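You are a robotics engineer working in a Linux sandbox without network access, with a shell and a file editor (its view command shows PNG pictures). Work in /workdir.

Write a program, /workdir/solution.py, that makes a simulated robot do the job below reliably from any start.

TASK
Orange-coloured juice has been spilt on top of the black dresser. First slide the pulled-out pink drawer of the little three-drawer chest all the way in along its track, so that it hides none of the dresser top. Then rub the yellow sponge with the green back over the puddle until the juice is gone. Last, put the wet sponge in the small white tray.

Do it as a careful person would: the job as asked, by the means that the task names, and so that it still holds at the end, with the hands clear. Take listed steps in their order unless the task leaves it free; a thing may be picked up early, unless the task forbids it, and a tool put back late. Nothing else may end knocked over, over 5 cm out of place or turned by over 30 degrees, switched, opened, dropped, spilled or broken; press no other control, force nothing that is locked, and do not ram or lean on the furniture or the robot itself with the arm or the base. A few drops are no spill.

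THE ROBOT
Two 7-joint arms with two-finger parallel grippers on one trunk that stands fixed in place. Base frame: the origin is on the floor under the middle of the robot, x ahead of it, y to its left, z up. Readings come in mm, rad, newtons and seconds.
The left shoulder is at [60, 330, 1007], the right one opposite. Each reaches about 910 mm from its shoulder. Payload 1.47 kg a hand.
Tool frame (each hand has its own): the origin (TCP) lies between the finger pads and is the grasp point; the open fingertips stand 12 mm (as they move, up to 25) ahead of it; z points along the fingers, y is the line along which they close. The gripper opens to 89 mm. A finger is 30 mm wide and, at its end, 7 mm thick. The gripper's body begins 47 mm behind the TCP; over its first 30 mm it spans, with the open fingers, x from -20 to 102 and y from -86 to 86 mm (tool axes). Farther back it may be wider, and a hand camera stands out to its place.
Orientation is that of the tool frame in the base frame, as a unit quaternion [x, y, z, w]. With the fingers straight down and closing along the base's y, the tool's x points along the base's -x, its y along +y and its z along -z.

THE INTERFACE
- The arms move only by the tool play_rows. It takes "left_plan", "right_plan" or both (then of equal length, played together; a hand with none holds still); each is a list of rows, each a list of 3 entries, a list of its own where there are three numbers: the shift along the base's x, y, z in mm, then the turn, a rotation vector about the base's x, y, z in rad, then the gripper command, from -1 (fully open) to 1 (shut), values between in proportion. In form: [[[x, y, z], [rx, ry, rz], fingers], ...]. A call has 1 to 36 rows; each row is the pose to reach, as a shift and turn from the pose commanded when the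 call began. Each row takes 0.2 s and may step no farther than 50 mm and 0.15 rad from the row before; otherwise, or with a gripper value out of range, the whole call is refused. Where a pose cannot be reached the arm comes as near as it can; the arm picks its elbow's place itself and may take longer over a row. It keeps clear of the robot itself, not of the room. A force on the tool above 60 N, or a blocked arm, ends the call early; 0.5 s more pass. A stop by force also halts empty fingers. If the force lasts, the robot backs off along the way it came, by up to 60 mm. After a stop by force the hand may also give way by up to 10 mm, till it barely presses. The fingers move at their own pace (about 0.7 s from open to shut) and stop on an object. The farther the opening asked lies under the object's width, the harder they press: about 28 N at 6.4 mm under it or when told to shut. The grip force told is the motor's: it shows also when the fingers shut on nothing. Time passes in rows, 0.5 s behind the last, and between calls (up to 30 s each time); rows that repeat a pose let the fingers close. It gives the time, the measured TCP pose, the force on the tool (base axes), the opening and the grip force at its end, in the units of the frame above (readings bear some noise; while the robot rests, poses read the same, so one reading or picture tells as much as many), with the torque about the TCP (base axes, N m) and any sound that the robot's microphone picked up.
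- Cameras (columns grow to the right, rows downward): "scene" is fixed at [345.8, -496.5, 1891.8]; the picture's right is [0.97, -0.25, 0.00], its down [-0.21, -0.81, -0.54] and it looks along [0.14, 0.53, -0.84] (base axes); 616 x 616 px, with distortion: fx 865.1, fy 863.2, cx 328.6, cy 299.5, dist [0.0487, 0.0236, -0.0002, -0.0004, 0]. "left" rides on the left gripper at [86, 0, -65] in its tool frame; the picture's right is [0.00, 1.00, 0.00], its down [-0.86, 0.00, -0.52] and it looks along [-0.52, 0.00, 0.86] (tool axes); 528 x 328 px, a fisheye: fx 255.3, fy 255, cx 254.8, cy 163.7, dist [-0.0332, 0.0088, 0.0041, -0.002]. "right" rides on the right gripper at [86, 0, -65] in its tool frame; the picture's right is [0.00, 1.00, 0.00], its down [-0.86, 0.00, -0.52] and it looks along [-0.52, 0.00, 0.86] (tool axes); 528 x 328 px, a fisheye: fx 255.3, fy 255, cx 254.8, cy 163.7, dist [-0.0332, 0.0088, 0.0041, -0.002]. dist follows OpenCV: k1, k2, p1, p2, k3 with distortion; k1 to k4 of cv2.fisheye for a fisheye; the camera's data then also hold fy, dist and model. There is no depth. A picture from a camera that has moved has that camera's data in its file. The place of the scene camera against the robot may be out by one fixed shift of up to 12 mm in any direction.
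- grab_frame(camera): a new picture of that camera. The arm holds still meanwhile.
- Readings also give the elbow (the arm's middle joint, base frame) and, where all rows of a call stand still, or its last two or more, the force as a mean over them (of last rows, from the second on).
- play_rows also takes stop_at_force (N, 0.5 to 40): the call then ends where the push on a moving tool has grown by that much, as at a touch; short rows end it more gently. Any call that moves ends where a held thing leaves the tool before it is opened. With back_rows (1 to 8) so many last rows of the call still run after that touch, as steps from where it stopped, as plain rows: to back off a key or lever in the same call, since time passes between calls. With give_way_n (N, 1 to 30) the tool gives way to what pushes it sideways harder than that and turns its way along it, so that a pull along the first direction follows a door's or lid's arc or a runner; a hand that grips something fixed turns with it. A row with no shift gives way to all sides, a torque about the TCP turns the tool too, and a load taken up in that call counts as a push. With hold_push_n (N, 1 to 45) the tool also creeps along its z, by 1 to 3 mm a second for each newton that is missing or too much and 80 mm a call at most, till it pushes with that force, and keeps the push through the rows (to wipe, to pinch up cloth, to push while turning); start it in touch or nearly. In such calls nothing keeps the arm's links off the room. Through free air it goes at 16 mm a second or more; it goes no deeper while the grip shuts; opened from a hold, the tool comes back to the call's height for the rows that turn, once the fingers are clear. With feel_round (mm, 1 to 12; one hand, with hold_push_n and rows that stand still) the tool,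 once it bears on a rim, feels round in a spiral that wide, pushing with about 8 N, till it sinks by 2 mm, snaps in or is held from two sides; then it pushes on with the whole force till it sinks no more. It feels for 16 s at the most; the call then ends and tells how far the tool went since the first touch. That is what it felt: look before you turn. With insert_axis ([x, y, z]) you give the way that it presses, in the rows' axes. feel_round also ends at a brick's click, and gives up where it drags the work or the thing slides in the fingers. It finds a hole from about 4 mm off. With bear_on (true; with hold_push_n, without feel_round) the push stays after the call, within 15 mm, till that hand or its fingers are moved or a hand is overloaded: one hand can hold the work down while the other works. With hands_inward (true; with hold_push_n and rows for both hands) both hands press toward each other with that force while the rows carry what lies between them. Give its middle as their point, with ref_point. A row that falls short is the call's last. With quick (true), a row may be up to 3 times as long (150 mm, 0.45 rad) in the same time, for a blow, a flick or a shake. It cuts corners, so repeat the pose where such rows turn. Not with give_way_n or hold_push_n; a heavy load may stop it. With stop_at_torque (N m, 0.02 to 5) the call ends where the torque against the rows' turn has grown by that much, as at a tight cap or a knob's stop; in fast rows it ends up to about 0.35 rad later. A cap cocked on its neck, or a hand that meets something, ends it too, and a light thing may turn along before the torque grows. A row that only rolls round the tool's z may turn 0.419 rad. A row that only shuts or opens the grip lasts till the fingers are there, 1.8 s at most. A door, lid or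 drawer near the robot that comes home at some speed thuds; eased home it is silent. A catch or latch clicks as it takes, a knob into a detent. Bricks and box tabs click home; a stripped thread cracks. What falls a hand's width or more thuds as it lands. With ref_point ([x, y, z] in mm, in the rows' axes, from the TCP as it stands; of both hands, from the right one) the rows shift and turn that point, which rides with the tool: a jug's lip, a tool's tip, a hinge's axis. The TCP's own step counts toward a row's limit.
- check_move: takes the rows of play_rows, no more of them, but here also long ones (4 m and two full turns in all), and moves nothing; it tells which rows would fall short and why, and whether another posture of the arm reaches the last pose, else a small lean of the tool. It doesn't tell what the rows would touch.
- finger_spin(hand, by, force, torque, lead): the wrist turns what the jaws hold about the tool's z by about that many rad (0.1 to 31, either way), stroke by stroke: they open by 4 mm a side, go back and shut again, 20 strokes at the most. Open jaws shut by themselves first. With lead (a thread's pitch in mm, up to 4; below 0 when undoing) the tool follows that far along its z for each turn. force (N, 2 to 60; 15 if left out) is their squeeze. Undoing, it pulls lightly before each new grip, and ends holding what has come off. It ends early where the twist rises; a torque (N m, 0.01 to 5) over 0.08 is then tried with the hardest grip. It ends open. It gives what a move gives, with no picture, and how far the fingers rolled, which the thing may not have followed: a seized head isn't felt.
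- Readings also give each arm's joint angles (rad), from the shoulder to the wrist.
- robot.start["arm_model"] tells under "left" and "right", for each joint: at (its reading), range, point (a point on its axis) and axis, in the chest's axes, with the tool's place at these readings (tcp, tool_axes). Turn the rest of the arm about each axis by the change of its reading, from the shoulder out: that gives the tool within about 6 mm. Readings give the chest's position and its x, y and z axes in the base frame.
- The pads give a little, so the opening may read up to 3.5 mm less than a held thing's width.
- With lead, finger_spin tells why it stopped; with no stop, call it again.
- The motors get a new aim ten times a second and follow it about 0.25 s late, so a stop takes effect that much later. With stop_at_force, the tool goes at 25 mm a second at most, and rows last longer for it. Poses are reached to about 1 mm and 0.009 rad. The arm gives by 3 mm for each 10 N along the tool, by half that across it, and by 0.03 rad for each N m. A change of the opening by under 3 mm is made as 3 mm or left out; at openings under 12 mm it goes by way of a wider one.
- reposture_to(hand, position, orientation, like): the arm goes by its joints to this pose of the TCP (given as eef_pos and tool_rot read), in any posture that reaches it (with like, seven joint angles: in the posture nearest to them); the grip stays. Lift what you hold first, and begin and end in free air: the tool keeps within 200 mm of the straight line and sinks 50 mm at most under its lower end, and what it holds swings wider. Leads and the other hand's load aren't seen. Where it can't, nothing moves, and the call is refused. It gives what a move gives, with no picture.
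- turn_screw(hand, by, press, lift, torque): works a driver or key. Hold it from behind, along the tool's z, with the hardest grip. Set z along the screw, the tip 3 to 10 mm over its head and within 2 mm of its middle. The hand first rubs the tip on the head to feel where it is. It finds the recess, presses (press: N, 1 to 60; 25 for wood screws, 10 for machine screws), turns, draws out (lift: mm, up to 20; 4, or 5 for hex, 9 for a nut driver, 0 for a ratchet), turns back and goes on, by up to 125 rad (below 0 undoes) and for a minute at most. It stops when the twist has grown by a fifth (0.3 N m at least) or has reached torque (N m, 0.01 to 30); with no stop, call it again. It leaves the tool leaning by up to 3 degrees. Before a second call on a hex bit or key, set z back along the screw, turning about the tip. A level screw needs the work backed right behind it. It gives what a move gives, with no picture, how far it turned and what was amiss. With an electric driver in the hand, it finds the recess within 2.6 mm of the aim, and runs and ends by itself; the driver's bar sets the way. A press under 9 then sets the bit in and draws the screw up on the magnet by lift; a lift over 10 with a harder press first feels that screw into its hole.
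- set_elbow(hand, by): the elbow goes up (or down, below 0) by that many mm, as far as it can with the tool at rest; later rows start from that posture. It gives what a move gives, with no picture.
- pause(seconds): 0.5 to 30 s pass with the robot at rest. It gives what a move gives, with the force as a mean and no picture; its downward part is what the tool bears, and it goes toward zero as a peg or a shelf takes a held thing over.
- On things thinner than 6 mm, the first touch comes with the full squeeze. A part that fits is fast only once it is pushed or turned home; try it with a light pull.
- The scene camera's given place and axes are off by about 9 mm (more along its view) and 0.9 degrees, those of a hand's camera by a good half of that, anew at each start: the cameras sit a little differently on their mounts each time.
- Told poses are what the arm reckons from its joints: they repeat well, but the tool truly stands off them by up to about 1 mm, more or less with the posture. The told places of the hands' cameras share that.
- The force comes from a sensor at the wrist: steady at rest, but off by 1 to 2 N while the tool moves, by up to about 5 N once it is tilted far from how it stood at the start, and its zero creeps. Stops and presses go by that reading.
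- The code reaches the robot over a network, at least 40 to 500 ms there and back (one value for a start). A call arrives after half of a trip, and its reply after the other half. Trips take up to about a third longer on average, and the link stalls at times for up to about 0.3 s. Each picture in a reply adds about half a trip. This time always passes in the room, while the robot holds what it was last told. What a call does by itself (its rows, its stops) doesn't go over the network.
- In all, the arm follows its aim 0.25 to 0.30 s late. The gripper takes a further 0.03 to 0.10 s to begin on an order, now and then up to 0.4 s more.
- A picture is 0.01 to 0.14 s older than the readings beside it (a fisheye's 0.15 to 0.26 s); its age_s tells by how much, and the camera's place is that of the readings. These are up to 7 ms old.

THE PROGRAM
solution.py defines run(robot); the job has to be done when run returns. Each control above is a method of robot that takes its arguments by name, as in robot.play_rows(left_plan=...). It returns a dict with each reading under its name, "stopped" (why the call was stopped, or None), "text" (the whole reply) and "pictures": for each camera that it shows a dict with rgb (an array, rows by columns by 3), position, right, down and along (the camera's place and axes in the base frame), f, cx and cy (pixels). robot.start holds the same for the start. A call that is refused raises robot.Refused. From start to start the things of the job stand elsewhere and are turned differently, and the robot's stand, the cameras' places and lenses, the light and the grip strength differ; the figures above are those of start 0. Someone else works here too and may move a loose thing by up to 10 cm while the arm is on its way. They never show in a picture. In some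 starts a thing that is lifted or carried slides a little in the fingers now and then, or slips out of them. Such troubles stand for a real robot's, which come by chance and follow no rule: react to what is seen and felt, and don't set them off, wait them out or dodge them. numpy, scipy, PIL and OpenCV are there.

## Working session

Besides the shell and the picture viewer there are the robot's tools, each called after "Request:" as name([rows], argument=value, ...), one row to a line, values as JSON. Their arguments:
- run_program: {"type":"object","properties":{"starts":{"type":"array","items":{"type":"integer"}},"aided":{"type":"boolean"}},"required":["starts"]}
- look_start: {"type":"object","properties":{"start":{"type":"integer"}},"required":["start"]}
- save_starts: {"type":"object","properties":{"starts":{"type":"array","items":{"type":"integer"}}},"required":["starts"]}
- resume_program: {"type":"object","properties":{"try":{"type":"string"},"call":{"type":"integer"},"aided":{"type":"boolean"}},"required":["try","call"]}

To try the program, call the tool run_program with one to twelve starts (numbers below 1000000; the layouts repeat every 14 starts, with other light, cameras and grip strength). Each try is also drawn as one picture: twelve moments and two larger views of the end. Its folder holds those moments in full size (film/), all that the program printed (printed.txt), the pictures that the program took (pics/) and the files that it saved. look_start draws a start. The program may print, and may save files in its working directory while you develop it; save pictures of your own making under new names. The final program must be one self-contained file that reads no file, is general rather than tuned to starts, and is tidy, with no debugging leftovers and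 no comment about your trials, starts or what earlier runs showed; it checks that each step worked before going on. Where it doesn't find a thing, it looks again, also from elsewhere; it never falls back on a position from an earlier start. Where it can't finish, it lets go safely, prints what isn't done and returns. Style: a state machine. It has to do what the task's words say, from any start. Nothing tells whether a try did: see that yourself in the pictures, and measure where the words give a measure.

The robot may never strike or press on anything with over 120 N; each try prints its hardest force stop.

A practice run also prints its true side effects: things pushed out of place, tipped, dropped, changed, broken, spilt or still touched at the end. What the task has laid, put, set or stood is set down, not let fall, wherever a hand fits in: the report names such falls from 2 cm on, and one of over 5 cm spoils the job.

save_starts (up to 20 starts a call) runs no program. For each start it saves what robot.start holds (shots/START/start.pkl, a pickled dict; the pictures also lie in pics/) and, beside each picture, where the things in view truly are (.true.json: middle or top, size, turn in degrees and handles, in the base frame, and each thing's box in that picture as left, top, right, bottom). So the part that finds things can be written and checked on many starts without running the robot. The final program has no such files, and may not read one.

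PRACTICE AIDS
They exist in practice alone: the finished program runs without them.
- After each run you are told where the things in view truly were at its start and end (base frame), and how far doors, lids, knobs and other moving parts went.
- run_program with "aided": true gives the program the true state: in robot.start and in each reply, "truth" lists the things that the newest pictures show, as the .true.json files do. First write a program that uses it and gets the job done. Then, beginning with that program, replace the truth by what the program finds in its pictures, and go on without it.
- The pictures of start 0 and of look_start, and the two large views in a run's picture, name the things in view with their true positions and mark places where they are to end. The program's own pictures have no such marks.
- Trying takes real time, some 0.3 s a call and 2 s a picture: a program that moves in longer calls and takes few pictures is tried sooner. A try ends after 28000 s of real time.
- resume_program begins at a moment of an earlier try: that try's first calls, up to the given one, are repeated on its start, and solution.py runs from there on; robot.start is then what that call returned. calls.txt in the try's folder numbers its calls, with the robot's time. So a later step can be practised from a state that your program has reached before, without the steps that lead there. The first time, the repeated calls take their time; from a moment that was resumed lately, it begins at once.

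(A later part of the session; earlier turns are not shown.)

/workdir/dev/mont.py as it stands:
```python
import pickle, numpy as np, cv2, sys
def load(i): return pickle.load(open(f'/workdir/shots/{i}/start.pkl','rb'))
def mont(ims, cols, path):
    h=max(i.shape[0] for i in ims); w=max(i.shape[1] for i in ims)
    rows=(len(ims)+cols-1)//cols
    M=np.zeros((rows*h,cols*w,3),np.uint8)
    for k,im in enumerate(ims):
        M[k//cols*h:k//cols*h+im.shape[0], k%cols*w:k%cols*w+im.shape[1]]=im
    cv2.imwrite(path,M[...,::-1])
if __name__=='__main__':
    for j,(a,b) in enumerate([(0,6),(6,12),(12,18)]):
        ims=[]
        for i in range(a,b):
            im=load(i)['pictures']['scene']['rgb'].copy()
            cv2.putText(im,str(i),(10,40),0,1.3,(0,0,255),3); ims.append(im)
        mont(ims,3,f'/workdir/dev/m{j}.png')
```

```bash
cd /workdir; python3 -c "
import sys; sys.path.insert(0,'dev')
from mont import *
ims=[]
for i in range(0,12):
    im=load(i)['pictures']['left']['rgb'].copy(); cv2.putText(im,str(i),(10,40),0,1.3,(0,0,255),3); ims.append(im)
mont(ims,3,'dev/m0.png')
ims=[]
for i in range(0,12):
    im=load(i)['pictures']['right']['rgb'].copy(); cv2.putText(im,str(i),(10,40),0,1.3,(0,0,255),3); ims.append(im)
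mont(ims,3,'dev/m1.png')
"
```

```text
(no output)
```

View /workdir/dev/m0.png

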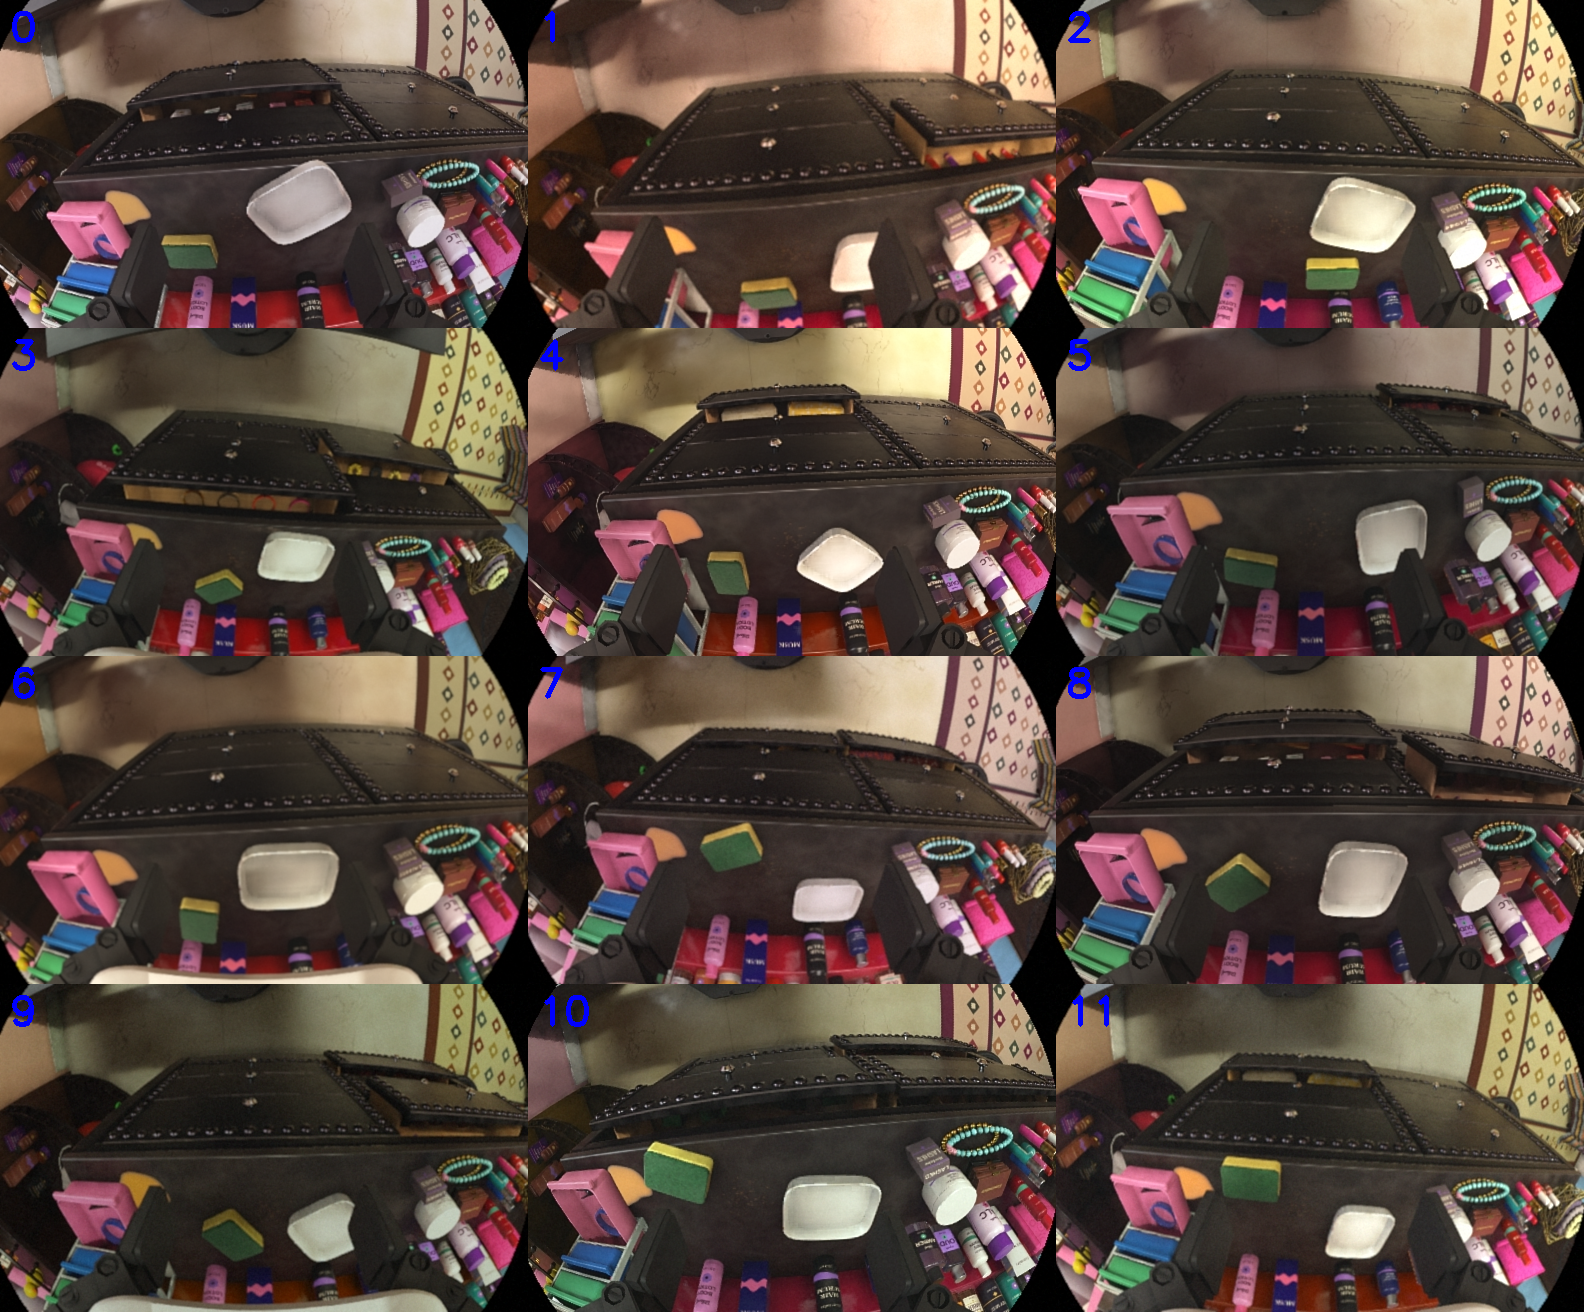

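Request:
look_start(start=15)

```text
time_s: 0.0
left_eef_pos: [363.2, 146.0, 1092.9]
left_tool_rot: [0.001, 1.0, 0.0, 0.0]
left_ft_force: [0.0, 0.0, 0.0]
left_wrist_torque: [0.0, 0.0, 0.0]
left_gripper_width: 88.8
left_grasp_force: 0.1
left_joint angles: [1.164, -0.478, -0.468, 2.079, -0.209, 1.499, -2.384]
left_elbow: [45.0, 425.0, 1289.0]
right_eef_pos: [361.7, -149.3, 1104.4]
right_tool_rot: [0.0, 1.0, 0.0, 0.0]
right_ft_force: [0.0, 0.0, 0.0]
right_wrist_torque: [0.0, 0.0, 0.0]
right_gripper_width: 88.8
right_grasp_force: 0.1
right_joint angles: [1.018, -0.456, -0.36, 2.051, -0.155, 1.52, -2.442]
right_elbow: [30.9, -412.0, 1291.9]
chest position: [0.1, 0.1, 1007.0]
chest axes: [[1.0, -0.0003, 0.0], [0.0003, 1.0, 0.0], [0.0, 0.0, 1.0]]
pictures: runs/002_start15/pics/000_scene.png, runs/002_start15/pics/000_right.png, runs/002_start15/pics/000_left.png
```

```bash
cd /workdir; cat > dev/geo.py <<'E'
import numpy as np, cv2, pickle, json
from scipy.spatial.transform import Rotation as Rot
def load(i): return pickle.load(open(f'/workdir/shots/{i}/start.pkl','rb'))
def truth(i):
    T={}
    for c in ['scene','left','right']:
        for t in json.load(open(f'/workdir/shots/{i}/pics/000_{c}.true.json'))['things']: T.setdefault(t['name'],t)
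    return T
def project(p,P):
    P=np.asarray(P,float); A=np.array([p['right'],p['down'],p['along']],float)
    Q=(P-np.array(p['position']))@A.T
    k=p['dist']
    if p['model']=='fisheye':
        r=np.hypot(Q[...,0],Q[...,1])+1e-9; th=np.arctan2(r,Q[...,2])
        d=th*(1+k[0]*th**2+k[1]*th**4+k[2]*th**6+k[3]*th**8)
        x=Q[...,0]/r*d; y=Q[...,1]/r*d
    else:
        a=Q[...,0]/Q[...,2]; b=Q[...,1]/Q[...,2]; r2=a*a+b*b
        s=1+k[0]*r2+k[1]*r2**2+k[4]*r2**3
        x=a*s+2*k[2]*a*b+k[3]*(r2+2*a*a); y=b*s+k[2]*(r2+2*b*b)+2*k[3]*a*b
    return np.stack([p['f']*x+p['cx'],p['fy']*y+p['cy']],-1)
def rays(p,uv):
    uv=np.asarray(uv,float).reshape(-1,1,2); K=np.array([[p['f'],0,p['cx']],[0,p['fy'],p['cy']],[0,0,1.]])
    if p['model']=='fisheye': n=cv2.fisheye.undistortPoints(uv,K,np.array(p['dist'],float))
    else: n=cv2.undistortPoints(uv,K,np.array(p['dist'],float))
    n=n.reshape(-1,2); A=np.array([p['right'],p['down'],p['along']],float)
    d=np.c_[n,np.ones(len(n))]@A
    return d/np.linalg.norm(d,axis=1)[:,None]
def onz(p,uv,z):
    d=rays(p,uv); o=np.array(p['position']); return o+d*((z-o[2])/d[:,2])[:,None]
def tri(ps,uvs):
    A=np.zeros((3,3)); b=np.zeros(3)
    for p,uv in zip(ps,uvs):
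        d=rays(p,uv)[0]; M=np.eye(3)-np.outer(d,d); A+=M; b+=M@np.array(p['position'])
    return np.linalg.solve(A,b)
def loadpic(path):
    p=json.load(open(path.replace('.png','.json'))); p['rgb']=cv2.imread(path)[...,::-1].copy(); return p
E
python3 -c "
import sys; sys.path.insert(0,'dev')
from geo import *
from mont import mont
ims=[]
for i,h in [(4,'left'),(16,'left'),(16,'right'),(13,'left'),(12,'right'),(5,'left')]:
    s=load(i); p=s['pictures']['scene']; t=np.array(s[h+'_eef_pos']); R=Rot.from_quat(s[h+'_tool_rot']).as_matrix()
    c=project(p,t+R@[0,0,-90]).astype(int)
    im=cv2.copyMakeBorder(p['rgb'],200,200,200,200,0)[c[1]+200-150:c[1]+200+150,c[0]+200-150:c[0]+200+150]
    im=cv2.resize(im,None,fx=2,fy=2,interpolation=cv2.INTER_CUBIC)
    def pt(q): return tuple(((project(p,t+R@np.array(q,float))-c+150)*2+.5).astype(int))
    cv2.circle(im,pt([0,0,0]),4,(255,0,0),-1); cv2.circle(im,pt([86,0,-65]),4,(0,255,0),-1)
    for z in range(0,-300,-50): cv2.circle(im,pt([0,0,z]),2,(255,0,0),-1); cv2.circle(im,pt([-75,0,z]),2,(255,0,255),-1); cv2.circle(im,pt([100,0,z]),2,(0,0,255),-1)
    ims.append(im)
mont(ims,3,'dev/m0.png')
"
```

```text
(no output)
```

View /workdir/dev/m0.png

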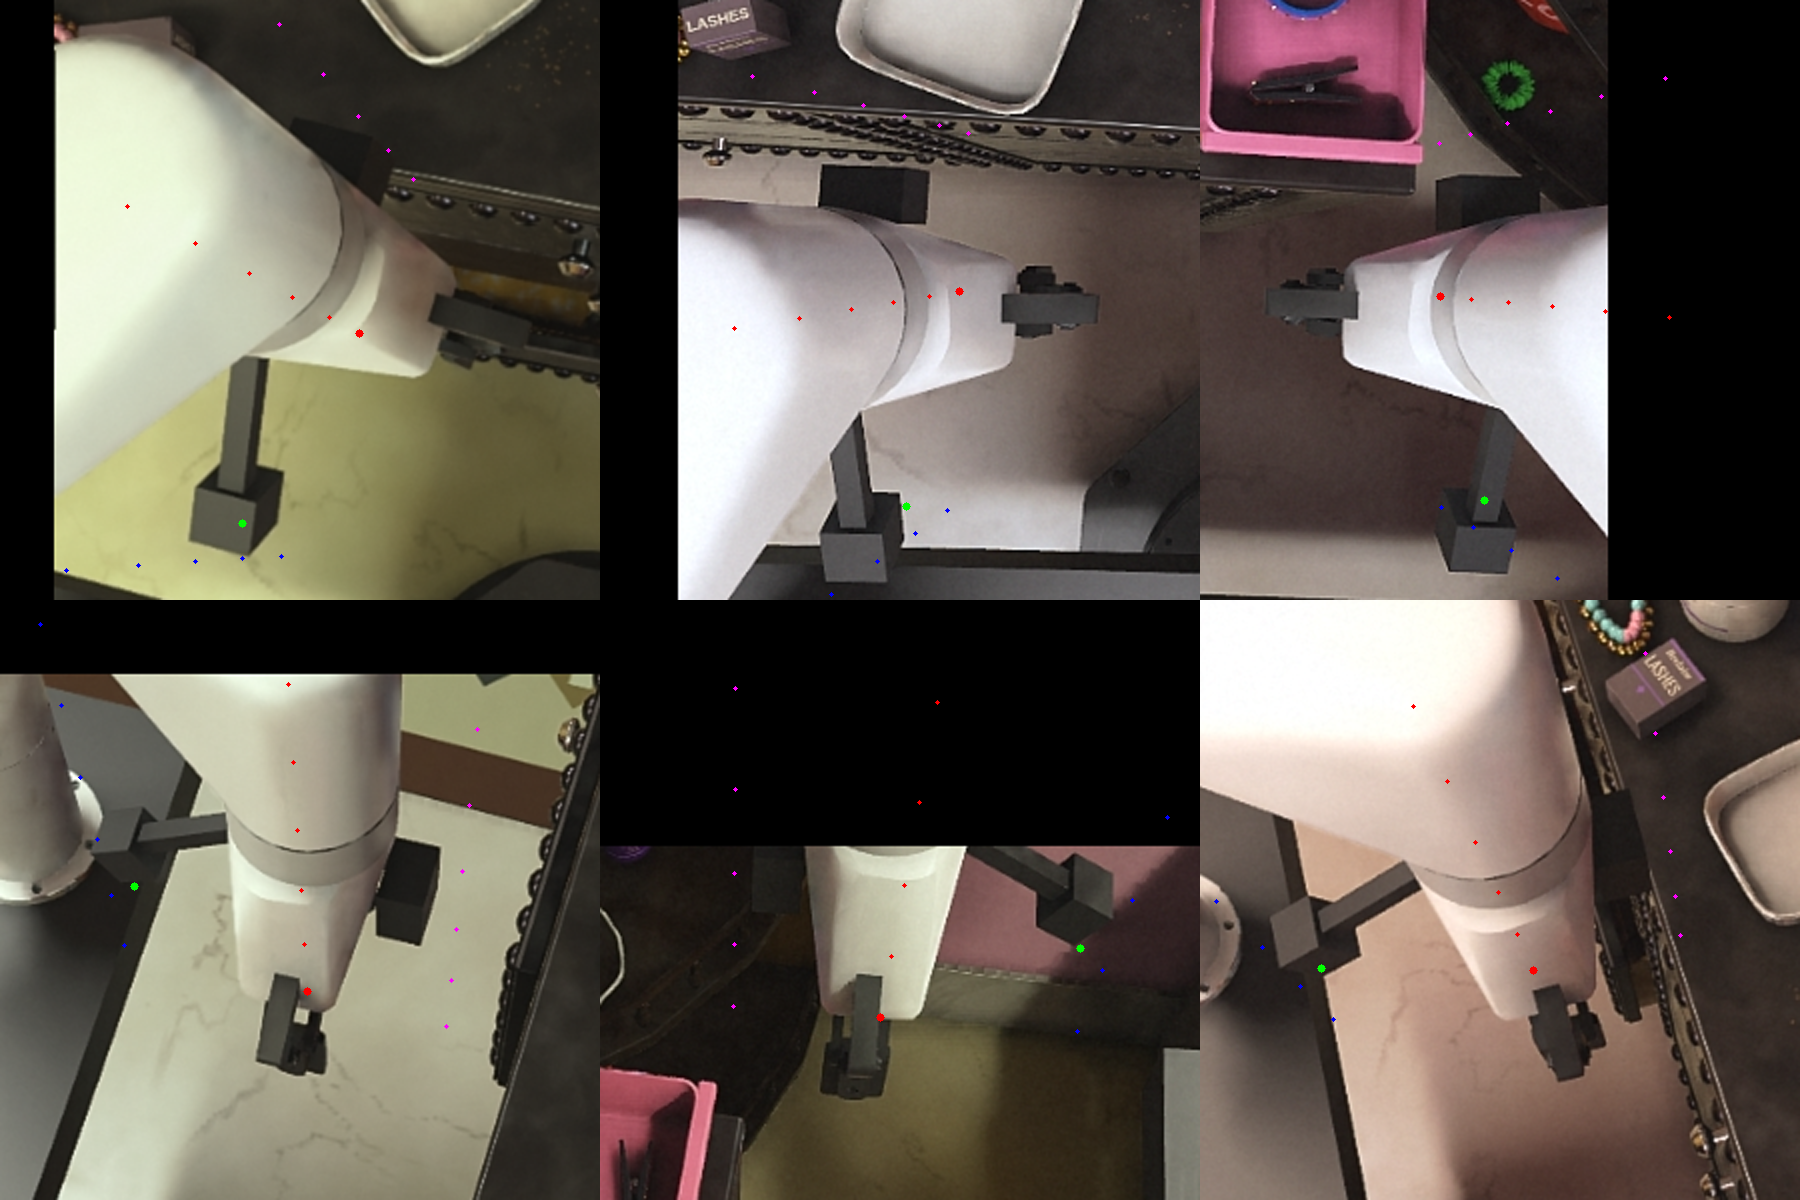

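```bash
cd /workdir; cat > dev/kin.py <<'E'
import numpy as np
from scipy.spatial.transform import Rotation as Rot
def rodr(a,t):
    K=np.array([[0,-a[2],a[1]],[a[2],0,-a[0]],[-a[1],a[0],0]]); return np.eye(3)+np.sin(t)*K+(1-np.cos(t))*K@K
class Arm:
    def __init__(s,start,h):
        m=start['arm_model'][h]; C=np.array(start['chest axes']).T; c=np.array(start['chest position'])
        s.q0=np.array(m['at']); s.rng=np.array(m['range']); s.pt=np.array(m['point'])@C.T+c; s.ax=np.array(m['axis'])@C.T
        s.ax/=np.linalg.norm(s.ax,axis=1)[:,None]
        s.tcp=C@np.array(m['tcp'])+c; s.R=Rot.from_matrix(C@np.array(m['tool_axes']).T).as_matrix()
    def fk(s,q):
        R=np.eye(3); t=np.zeros(3); P=[];A=[]
        for i in range(7):
            P.append(R@s.pt[i]+t); A.append(R@s.ax[i])
            r=rodr(s.ax[i],q[i]-s.q0[i]); t=R@(s.pt[i]-r@s.pt[i])+t; R=R@r
        return R@s.tcp+t,R@s.R,np.array(P),np.array(A)
    def ik(s,p,R,q=None,it=80):
        q=(s.q0 if q is None else q).copy()
        for _ in range(it):
            t,M,P,A=s.fk(q); e=np.r_[p-t,300*Rot.from_matrix(R@M.T).as_rotvec()]
            if np.linalg.norm(e)<.3: break
            J=np.r_[np.cross(A,t-P).T,300*A.T]
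            d=J.T@np.linalg.solve(J@J.T+100*np.eye(6),e); d*=min(1,.3/np.abs(d).max())
            q=np.clip(q+d,s.rng[:,0]+.05,s.rng[:,1]-.05)
        return q,np.linalg.norm(e)
DOWN=np.diag([-1.,1,-1])
def pose(yaw,tilt=0,roll=0):
    return Rot.from_euler('ZYX',[yaw,-tilt,roll],degrees=True).as_matrix()@DOWN
E
python3 -c "
import sys; sys.path.insert(0,'dev')
from geo import *; from kin import *
np.set_printoptions(precision=2,suppress=True,linewidth=200)
s=load(0); L=Arm(s,'left'); Rr=Arm(s,'right')
print(pose(0,30))
for i in range(14):
    T=truth(i); d=T['pink mini drawer']; ax=-np.array(d['axis']); lat=np.array([-ax[1],ax[0],0]); 
    h=np.array(d['handles'][0]); shut=h+ax*d['now']
    pud=shut-ax*75+lat*60; 
    c=np.array(T['sponge']['corners'])[:,:2]; e=[c[1]-c[0],c[2]-c[1]]; e=max(e,key=np.linalg.norm); yaw=(np.degrees(np.arctan2(e[1],e[0]))+90)%180-90
    D=lambda p,sh: int(np.hypot(p[0]-60,p[1]-sh))
    sp=T['sponge']['centre']; tr=T['drip tray']['centre']
    print(i,'shut',shut[:2],'L',D(shut,330),'R',D(shut,-330),'| puddle L',D(pud,330),'R',D(pud,-330),'| sponge L',D(sp,330),'R',D(sp,-330),'yaw %.0f'%yaw,'| tray L',D(tr,330),'R',D(tr,-330), 'rel sp',np.array([(sp-shut)@ax,(sp-shut)@lat]).round(),'tr',np.array([(tr-shut)@ax,(tr-shut)@lat]).round())
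for tilt in [0,10,20,30,40]:
    out=[]
    for rel in [0,30,60,90,120,150,180]:
        best=0
        for r in range(640,900,5):
            q,e=L.ik(np.array([60+r*.8,330-r*.6,895]),pose(-36.9+rel,tilt))
            if e<1: best=r
            else: break
        out.append(best)
    print(tilt,out)
"
```

```text
[[-0.87  0.    0.5 ]
 [ 0.    1.    0.  ]
 [-0.5   0.   -0.87]]
0 shut [ 632.8  -174.11] L 763 R 593 | puddle L 667 R 534 | sponge L 669 R 680 yaw -84 | tray L 492 R 712 rel sp [ 33. 184.] tr [-64. 384.]
1 shut [ 683.94 -142.34] L 782 R 651 | puddle L 687 R 593 | sponge L 715 R 803 yaw -74 | tray L 590 R 842 rel sp [ 80. 236.] tr [ 10. 415.]
2 shut [ 594.4  -232.37] L 775 R 543 | puddle L 680 R 488 | sponge L 657 R 791 yaw 89 | tray L 508 R 708 rel sp [ 86. 382.] tr [-60. 415.]
3 shut [ 637.   -292.12] L 848 R 578 | puddle L 752 R 516 | sponge L 746 R 706 yaw -58 | tray L 585 R 708 rel sp [ 52. 253.] tr [-59. 410.]
4 shut [ 647.9  -190.07] L 784 R 604 | puddle L 689 R 545 | sponge L 712 R 687 yaw 3 | tray L 604 R 780 rel sp [ 39. 162.] tr [ 22. 375.]
5 shut [ 596.3  -178.28] L 738 R 557 | puddle L 643 R 503 | sponge L 677 R 662 yaw 80 | tray L 518 R 761 rel sp [ 55. 161.] tr [ -6. 415.]
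6 shut [ 619.9  -189.87] L 764 R 577 | puddle L 668 R 519 | sponge L 665 R 698 yaw -9 | tray L 507 R 705 rel sp [ 50. 222.] tr [-53. 376.]
7 shut [ 648.6  -260.04] L 833 R 592 | puddle L 737 R 534 | sponge L 632 R 600 yaw -71 | tray L 690 R 826 rel sp [-82. 226.] tr [ 54. 421.]
8 shut [ 589.  -227.9] L 768 R 538 | puddle L 673 R 481 | sponge L 619 R 600 yaw -51 | tray L 533 R 717 rel sp [-14. 210.] tr [-15. 403.]
9 shut [ 615.8  -150.04] L 734 R 584 | puddle L 638 R 534 | sponge L 625 R 702 yaw 34 | tray L 571 R 806 rel sp [ 23. 228.] tr [ 21. 396.]
10 shut [ 630.04 -101.06] L 714 R 614 | puddle L 619 R 562 | sponge L 514 R 617 yaw 72 | tray L 524 R 827 rel sp [-92. 201.] tr [  4. 412.]
11 shut [ 645.  -209.6] L 795 R 597 | puddle L 699 R 545 | sponge L 589 R 595 yaw 85 | tray L 644 R 826 rel sp [-106.  209.] tr [ 22. 414.]
12 shut [ 639.  -237.8] L 810 R 586 | puddle L 714 R 532 | sponge L 680 R 690 yaw -69 | tray L 624 R 792 rel sp [  2. 250.] tr [ -7. 421.]
13 shut [ 602.5  -258.17] L 800 R 547 | puddle L 704 R 488 | sponge L 699 R 677 yaw 3 | tray L 594 R 785 rel sp [ 54. 237.] tr [ 24. 458.]
0 [680, 710, 710, 710, 710, 710, 710]
10 [730, 750, 730, 710, 685, 670, 665]
20 [780, 785, 750, 705, 660, 0, 0]
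30 [825, 815, 770, 705, 640, 0, 0]
40 [860, 845, 785, 700, 0, 0, 0]
```

```bash
cd /workdir; cat > dev/lib.py <<'E'
import numpy as np, cv2, pickle
from scipy.spatial.transform import Rotation as Rot
np.set_printoptions(precision=1,suppress=True,linewidth=200)
DOWN=np.diag([-1.,1,-1]); UP=np.array([0,0,1.])
def pose(yaw,tilt=0,roll=0):
    return Rot.from_euler('ZYX',[yaw,-tilt,roll],degrees=True).as_matrix()@DOWN
class Hand:
    def __init__(s,robot,name):
        s.robot=robot; s.name=name; s.grip=-1; s.take(robot.start,True)
    def take(s,r,sync):
        s.r=r; s.pos=np.array(r[s.name+'_eef_pos']); s.R=Rot.from_quat(r[s.name+'_tool_rot']).as_matrix()
        s.F=np.array(r[s.name+'_ft_force']); s.w=r[s.name+'_gripper_width']
        if sync: s.cp=s.pos.copy(); s.cR=s.R.copy()
    def go(s,p=None,R=None,grip=None,step=40,hold=0,say=False,**kw):
        p=s.cp if p is None else np.array(p,float); R=s.cR if R is None else R
        if grip is not None: s.grip=grip
        d=p-s.cp; rv=Rot.from_matrix(R@s.cR.T).as_rotvec()
        n=max(1,int(np.ceil(max(np.linalg.norm(d)/step,np.linalg.norm(rv)/.13))))
        ks=list(range(1,n+1))+[n]*hold
        rows=[[(d*k/n).tolist(),(rv*k/n).tolist(),s.grip] for k in ks]
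        r=s.robot.play_rows(**{s.name+'_plan':rows},**kw)
        s.cp=p; s.cR=R; s.take(r,r['stopped'] is not None)
        print(s.name,'t',r['time_s'],'aim',p,'at',s.pos,'rot err %.3f'%np.linalg.norm(Rot.from_matrix(R@s.R.T).as_rotvec()),'F',s.F,'w',s.w,'gf',r[s.name+'_grasp_force'],'stop',r['stopped'],list(r.get('pictures',{})))
        if say: print(r['text'])
        return r
def thing(r,name):
    for t in r['truth']['things'] if isinstance(r['truth'],dict) else r['truth']:
        if t['name']==name: return t
E
cat dev/lib.py > solution.py; cat >> solution.py <<'E'
def run(robot):
    s=robot.start; L=Hand(robot,'left'); R=Hand(robot,'right')
    d=thing(s,'pink mini drawer'); ax=-np.array(d['axis']); ax/=np.linalg.norm(ax); lat=np.cross(UP,ax)
    h=np.array(d['handles'][0]); yaw=np.degrees(np.arctan2(ax[1],ax[0])); z0=h[2]-59
    R.go(h-ax*120+UP*150,pose(yaw),grip=1,say=True); r=robot.grab_frame(camera='right'); print(r['text'], r.keys())
    R.go(h-ax*20+UP*150,pose(yaw,-15)); robot.grab_frame(camera='right')
    R.go(h-ax*80+UP*60,pose(yaw,10)); robot.grab_frame(camera='right')
    R.go(h-ax*70-UP*20,pose(yaw,35)); robot.grab_frame(camera='right'); robot.grab_frame(camera='scene')
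    L.go(h+ax*60+lat*200+UP*200,pose(yaw-70,10)); robot.grab_frame(camera='left')
    L.go(h+ax*60+lat*170+UP*50,pose(yaw-75,25)); robot.grab_frame(camera='left')
    R.go(h-ax*30-UP*20,pose(yaw,35),stop_at_force=3,say=True); robot.grab_frame(camera='left')
    R.go(R.cp+ax*30,stop_at_force=10,say=True); robot.grab_frame(camera='left')
    R.go(R.cp+ax*50,stop_at_force=10,say=True); robot.grab_frame(camera='left'); robot.grab_frame(camera='scene')
E
```

```text
(no output)
```

Request:
run_program(starts=[15], aided=true)

```text
start 15: the program ran to its end; ended at 19 s after 20 calls; force stops 0; side effects: none; picture: runs/003_start15/film.png
truly, at the start (base frame, mm): pink mini drawer middle [667.0, -144.0, 902.0], slid to 106.0 (shut 0.0, open 120.0); sponge middle [738.0, 102.0, 891.0]; drip tray middle [648.0, 273.0, 887.0], turned -179.0 degrees; hair clip jaw middle [617.0, -149.0, 895.0], turned to -0.0 degrees (shut 0.0, open 24.0); hair clip middle [629.0, -147.0, 895.0], turned -76.0 degrees; lashes box middle [538.0, 397.0, 905.0], turned -65.0 degrees; bangle middle [702.0, -140.0, 895.0], turned -84.0 degrees; hair clip jaw middle [759.0, -129.0, 1168.0], turned to -0.0 degrees (shut 0.0, open 24.0); hair clip middle [770.0, -126.0, 1168.0], turned -72.0 degrees; green mini drawer middle [772.0, -132.0, 1048.0], slid to 0.0 (shut 0.0, open 120.0); hairpin tin middle [787.0, -126.0, 1125.0], turned -87.0 degrees; receipt pad middle [788.0, -130.0, 1101.0], turned -76.0 degrees; hairpin tin lid middle [787.0, -126.0, 1154.0], turned to -0.0 degrees (shut 0.0, open 110.0); blue mini drawer middle [772.0, -132.0, 975.0], slid to 0.0 (shut 0.0, open 120.0); cold cream jar lid middle [610.0, 470.0, 928.0], turned -78.0 degrees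; gold choker middle [518.0, 499.0, 880.0], turned -83.0 degrees
truly, at the end (base frame, mm): pink mini drawer middle [736.0, -136.0, 902.0], slid to 36.1 (shut 0.0, open 120.0); sponge middle [738.0, 102.0, 891.0]; drip tray middle [648.0, 273.0, 887.0], turned -179.0 degrees; hair clip jaw middle [685.0, -141.0, 895.0], turned to -0.0 degrees (shut 0.0, open 24.0); hair clip middle [697.0, -139.0, 895.0], turned -76.0 degrees; blue mini drawer middle [772.0, -132.0, 975.0], slid to 0.0 (shut 0.0, open 120.0); mini drawer chest middle [789.0, -130.0, 988.0], turned -83.0 degrees; green mini drawer middle [772.0, -132.0, 1048.0], slid to 0.0 (shut 0.0, open 120.0); body lotion bottle middle [819.0, 54.0, 950.0], turned -81.0 degrees; body lotion bottle cap middle [819.0, 54.0, 1024.0], turned -81.0 degrees; receipt pad middle [788.0, -130.0, 1101.0], turned -76.0 degrees; musk box middle [818.0, 145.0, 972.0], turned -84.0 degrees; hairpin tin middle [787.0, -126.0, 1125.0], turned -87.0 degrees; hair clip jaw middle [759.0, -129.0, 1168.0], turned to -0.0 degrees (shut 0.0, open 24.0); hairpin tin lid middle [787.0, -126.0, 1154.0], turned to -0.0 degrees (shut 0.0, open 110.0); hair clip middle [770.0, -126.0, 1168.0], turned -72.0 degrees
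truly, parts that move: pink mini drawer slides from 0 (shut) to 120 (open) mm: 106 at the start, 36.1 to 106 on the way, 36.1 at the end; hair clip jaw turns from 0 (shut) to 24 (open) degrees: -0 at the start, -0 to -0 on the way, -0 at the end; hair clip jaw turns from 0 (shut) to 24 (open) degrees: -0 at the start, -0 to -0 on the way, -0 at the end; green mini drawer slides from 0 (shut) to 120 (open) mm: 0 at the start, 0 to 0 on the way, 0 at the end; hairpin tin lid turns from 0 (shut) to 110 (open) degrees: -0 at the start, -0 to -0 on the way, -0 at the end; blue mini drawer slides from 0 (shut) to 120 (open) mm: 0 at the start, 0 to 0 on the way, 0 at the end; hair clip jaw turns from 0 (shut) to 24 (open) degrees: -0 at the start, -0 to -0 on the way, -0 at the end; hair clip jaw turns from 0 (shut) to 24 (open) degrees: -0 at the start, -0 to -0 on the way, -0 at the end
 0.03, -0.02]
left_gripper_width: 88.8
left_grasp_force: 0.0
left_joint angles: [2.62, -1.672, -1.052, 1.744, -1.6, 1.682, -2.998]
left_elbow: [338.2, 436.9, 1003.1]
right_eef_pos: [548.9, -157.5, 913.7]
right_tool_rot: [-0.053, 0.953, 0.015, 0.299]
right_ft_force: [-0.2, 0.4, 0.2]
right_wrist_torque: [-0.05, -0.01, -0.04]
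right_gripper_width: 0.0
right_grasp_force: 23.3
right_joint angles: [0.606, -0.009, -0.319, 2.443, -0.784, 0.148, -2.222]
right_elbow: [107.9, -317.0, 1300.0]
right joints allow a turn about the tool's z of: [5.236, -0.873]
chest position: [0.2, 0.1, 1007.0]
chest axes: [[1.0, 0.0, -0.0001], [0.0, 1.0, 0.0], [0.0001, 0.0, 1.0]]
right t 15.8 aim [ 579. -154.  914.] at [ 579.3 -153.9  914.1] rot err 0.003 F [-0.2  0.   0.2] w 0.0 gf 22.8 stop None []
time_s: 15.8
left_eef_pos: [585.4, 34.4, 978.5]
left_tool_rot: [0.487, 0.849, -0.123, 0.165]
left_ft_force: [0.1, 0.6, 0.0]
left_wrist_torque: [-0.07, 0.01, -0.02]
left_gripper_width: 88.8
left_grasp_force: 0.0
left_joint angles: [2.62, -1.672, -1.052, 1.744, -1.6, 1.682, -2.998]
left_elbow: [338.2, 436.9, 1003.1]
right_eef_pos: [579.3, -153.9, 914.1]
right_tool_rot: [-0.053, 0.953, 0.016, 0.299]
right_ft_force: [-0.2, 0.0, 0.2]
right_wrist_torque: [-0.01, 0.01, -0.01]
right_gripper_width: 0.0
right_grasp_force: 22.8
right_joint angles: [0.588, 0.079, -0.304, 2.356, -0.644, 0.138, -2.346]
right_elbow: [129.0, -302.9, 1294.9]
right joints allow a turn about the tool's z of: [6.283, -0.698]
chest position: [0.1, 0.1, 1007.0]
chest axes: [[1.0, 0.0, 0.0], [0.0, 1.0, 0.0], [0.0, 0.0, 1.0]]
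right t 18.7 aim [ 628.7 -148.5  914. ] at [ 628.3 -148.4  913.3] rot err 0.004 F [-0.5 -0.1  0. ] w 0.0 gf 23.3 stop None []
time_s: 18.7
left_eef_pos: [585.4, 34.4, 978.5]
left_tool_rot: [0.487, 0.849, -0.123, 0.165]
left_ft_force: [0.2, 0.2, 0.0]
left_wrist_torque: [-0.02, 0.03, -0.02]
left_gripper_width: 88.8
left_grasp_force: 0.1
left_joint angles: [2.62, -1.672, -1.054, 1.744, -1.599, 1.682, -2.998]
left_elbow: [338.2, 436.9, 1003.1]
right_eef_pos: [628.3, -148.4, 913.3]
right_tool_rot: [-0.053, 0.953, 0.015, 0.299]
right_ft_force: [-0.5, -0.1, 0.0]
right_wrist_torque: [0.0, -0.04, 0.01]
right_gripper_width: 0.0
right_grasp_force: 23.3
right_joint angles: [0.499, 0.215, -0.215, 2.196, -0.447, 0.152, -2.527]
right_elbow: [164.0, -285.9, 1282.0]
right joints allow a turn about the tool's z of: [6.283, -0.698]
chest position: [0.1, 0.1, 1007.0]
chest axes: [[1.0, 0.0, 0.0], [0.0, 1.0, 0.0], [0.0, 0.0, 1.0]]
```

```bash
cd /workdir; ls runs/003_start15 runs/003_start15/*/; cat runs/003_start15/calls.txt | cut -c1-200; grep -v -E "^(left|right)_|^chest" runs/003_start15/printed.txt; cat > dev/show.py <<'E'
import sys,glob,cv2,numpy as np
sys.path.insert(0,'/workdir/dev')
from mont import mont
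# usage: show.py run pattern cols scale [first last]
fs=sorted(f for f in glob.glob(glob.glob(f'/workdir/runs/{sys.argv[1]}*')[0]+f'/pics/*{sys.argv[2]}*.png'))
if len(sys.argv)>5: fs=fs[int(sys.argv[5]):int(sys.argv[6])]
ims=[]
for f in fs:
    im=cv2.imread(f)[...,::-1]; im=cv2.resize(im,None,fx=float(sys.argv[4]),fy=float(sys.argv[4]),interpolation=cv2.INTER_CUBIC)
    cv2.putText(im,f.split('/')[-1][:-4],(5,20),0,.6,(0,255,255),2); ims.append(im)
mont(ims,int(sys.argv[3]),'/workdir/dev/m0.png')
E
python3 dev/show.py 003 t 3 1.2 2 20
```

```text
runs/003_start15:
calls.txt
film
film.png
pics
printed.txt
solution.py

runs/003_start15/film/:
00_0s.png
01_6s.png
02_6s.png
03_7s.png
04_7s.png
05_14s.png
06_14s.png
07_19s.png
08_19s.png
09_19s.png
10_19s.png
11_19s.png

runs/003_start15/pics/:
000_left.json
000_left.png
000_right.json
000_right.png
000_scene.json
000_scene.png
002_right.json
002_right.png
004_right.json
004_right.png
006_right.json
006_right.png
009_right.json
009_right.png
010_scene.json
010_scene.png
012_left.json
012_left.png
014_left.json
014_left.png
017_left.json
017_left.png
019_left.json
019_left.png
021_left.json
021_left.png
023_scene.json
023_scene.png
1 1.2 s play_rows
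2 1.4 s grab_frame
3 2.9 s play_rows
4 3.0 s grab_frame
5 4.6 s play_rows
6 4.7 s grab_frame
7 6.2 s play_rows
8 6.4 s grab_frame
9 6.6 s grab_frame
10 9.4 s play_rows
11 9.5 s grab_frame
12 11.2 s play_rows
13 11.4 s grab_frame
14 13.7 s play_rows
15 13.8 s grab_frame
16 15.8 s play_rows
17 15.9 s grab_frame
18 18.7 s play_rows
19 18.8 s grab_frame
20 19.0 s grab_frame
right t 1.2 aim [ 459.7 -167.3 1084. ] at [ 460.8 -167.6 1084.3] rot err 0.003 F [0. 0. 0.] w 0.0 gf 22.9 stop None []
time_s: 1.2
right joints allow a turn about the tool's z of: [5.934, -0.349]
taken dict_keys(['stopped', 'text', 'taken', 'truth', 'pictures'])
right t 2.9 aim [ 559.1 -156.2 1084. ] at [ 559.4 -155.8 1083.3] rot err 0.003 F [-0.4  0.3 -0.3] w 0.0 gf 22.4 stop None []
right t 4.6 aim [ 499.5 -162.8  994. ] at [ 499.6 -161.7  993.8] rot err 0.006 F [-0.6 -0.1  0. ] w 0.0 gf 23.0 stop None []
right t 6.2 aim [ 509.4 -161.7  914. ] at [ 509.  -161.7  913.6] rot err 0.004 F [-0.1  0.3 -0.6] w 0.0 gf 23.0 stop None []
left t 9.4 aim [ 616.5   51.4 1134. ] at [ 583.1   63.6 1126.5] rot err 0.150 F [-0.3 -0.2 -0.1] w 88.8 gf 0.1 stop None []
left t 11.2 aim [619.9  21.6 984. ] at [585.5  34.5 978.5] rot err 0.156 F [0.2 0.6 0. ] w 88.8 gf 0.0 stop None []
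right t 13.7 aim [ 549.2 -157.3  914. ] at [ 548.9 -157.5  913.7] rot err 0.004 F [-0.2  0.4  0.2] w 0.0 gf 23.3 stop None []
time_s: 13.7
right joints allow a turn about the tool's z of: [5.236, -0.873]
right t 15.8 aim [ 579. -154.  914.] at [ 579.3 -153.9  914.1] rot err 0.003 F [-0.2  0.   0.2] w 0.0 gf 22.8 stop None []
time_s: 15.8
right joints allow a turn about the tool's z of: [6.283, -0.698]
right t 18.7 aim [ 628.7 -148.5  914. ] at [ 628.3 -148.4  913.3] rot err 0.004 F [-0.5 -0.1  0. ] w 0.0 gf 23.3 stop None []
time_s: 18.7
right joints allow a turn about the tool's z of: [6.283, -0.698]
```

View /workdir/dev/m0.png

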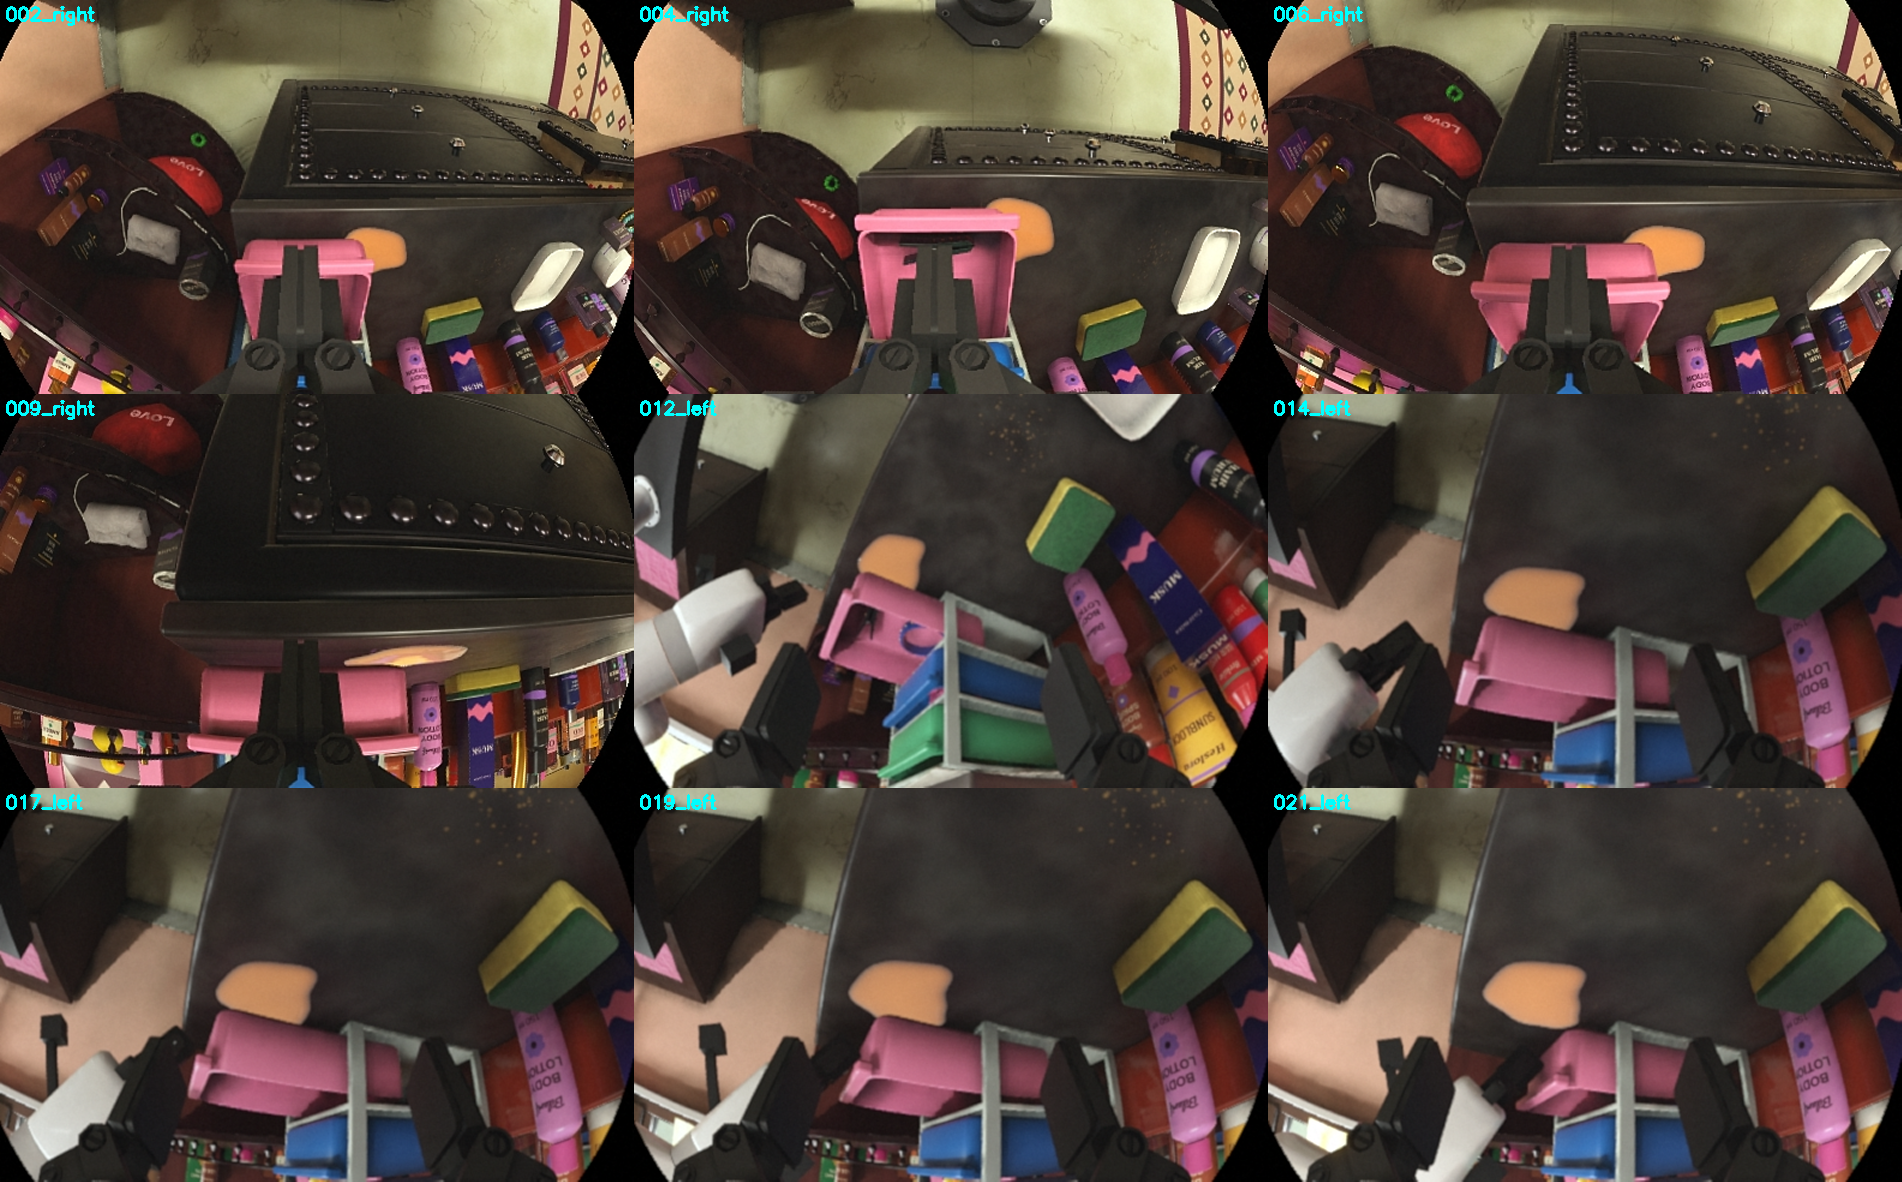

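View /workdir/runs/003_start15/film.png

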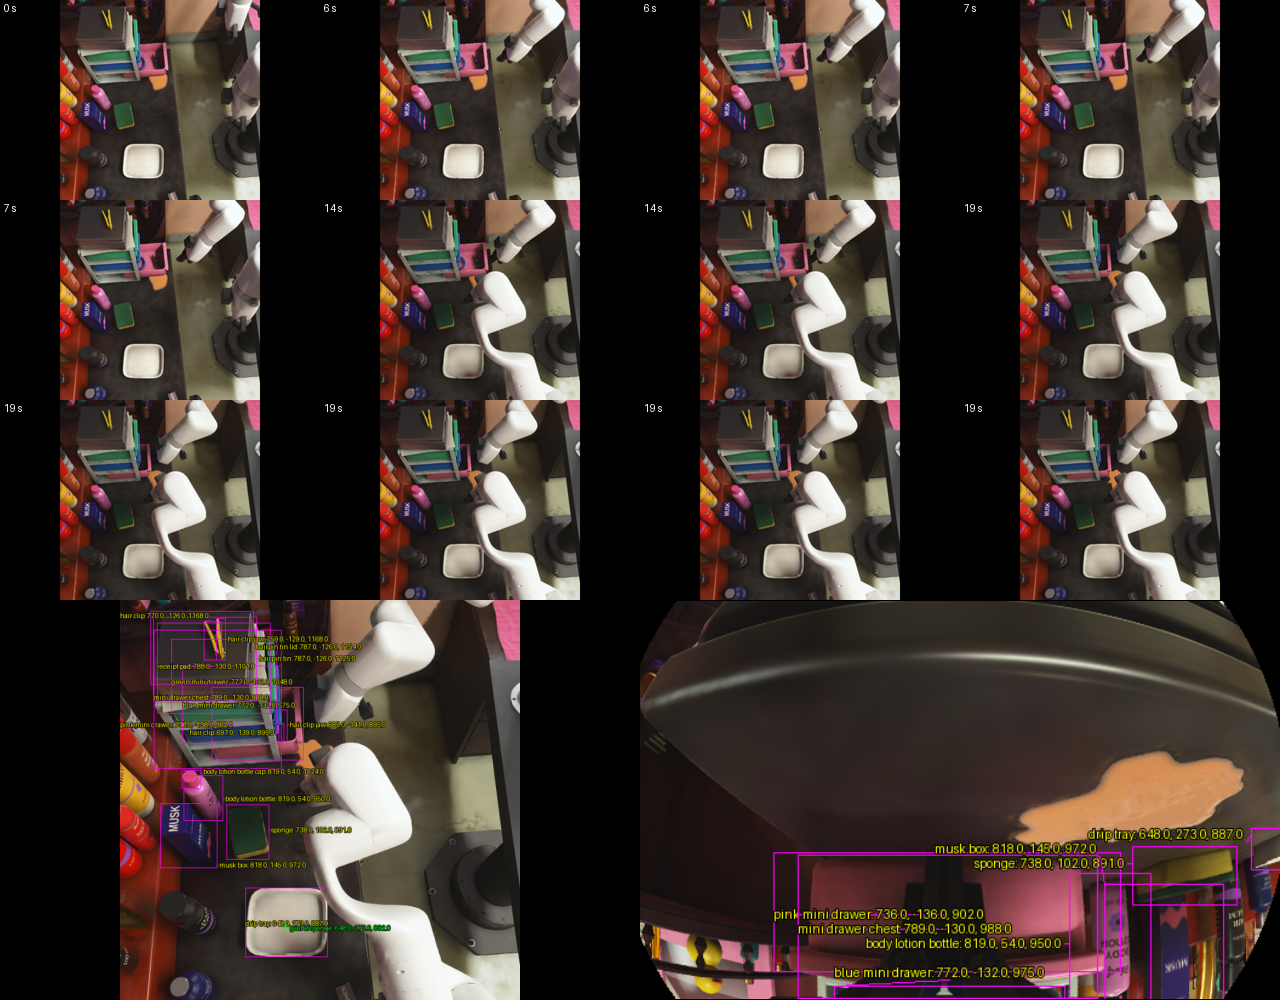

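```bash
cd /workdir; cat >> dev/lib.py <<'E'
def sponge_truth(r):
    t=thing(r,'sponge')
    if t is None: print('no sponge in view'); return None,None
    c=np.array(t['corners'])[:,:2]; e=max([c[1]-c[0],c[2]-c[1]],key=np.linalg.norm)
    yaw=(np.degrees(np.arctan2(e[1],e[0]))+45)%180-45
    print('  sponge',t['centre'],'yaw %.0f'%yaw,'top',t['top_z'],t['corners'])
    return np.array(t['centre']),yaw
def push(robot,R):
    d=thing(robot.start,'pink mini drawer'); ax=-np.array(d['axis']); ax/=np.linalg.norm(ax); lat=np.cross(UP,ax)
    h=np.array(d['handles'][0]); yaw=np.degrees(np.arctan2(ax[1],ax[0])); z0=h[2]-59; shut=h+ax*d['now']
    home=R.cp.copy()
    R.go(h-ax*100+UP*150,pose(yaw),grip=1)
    R.go(h-ax*40-UP*15,pose(yaw,35))
    R.go(shut+ax*10-UP*15,stop_at_force=5,say=False)
    print('rel',(R.pos-shut)@ax, R.r['text'][:300]); r=robot.grab_frame(camera='right'); print(thing(r,'pink mini drawer')); robot.grab_frame(camera='scene')
    R.go(R.cp-ax*100); R.go([330,-420,1120],pose(yaw))
    return shut,ax,lat,yaw,z0
E
cat dev/lib.py > solution.py; cat >> solution.py <<'E'
def run(robot):
    s=robot.start; L=Hand(robot,'left'); R=Hand(robot,'right')
    shut,ax,lat,yaw,z0=push(robot,R)
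    r=robot.grab_frame(camera='scene'); c,sy=sponge_truth(r)
    Rg=pose(sy-90,20); tip=Rg@[15,0,23]
    top=np.array([c[0],c[1],z0+32])
    L.go(top-tip+UP*130-ax*80,Rg,grip=0); robot.grab_frame(camera='left')
    L.go(top-tip+UP*10); r=robot.grab_frame(camera='left'); sponge_truth(r)
    for k in range(8):
        L.go(L.cp-UP*3,hold=2)
        if L.F[2]>6: break
    r=robot.grab_frame(camera='left'); sponge_truth(r)
    L.go(L.cp-ax*70,step=10); r=robot.grab_frame(camera='left'); sponge_truth(r)
    L.go(R=pose(sy-45,20)); r=robot.grab_frame(camera='left'); sponge_truth(r)
    L.go(L.cp+UP*60); r=robot.grab_frame(camera='left'); sponge_truth(r)
E
```

```text
(no output)
```

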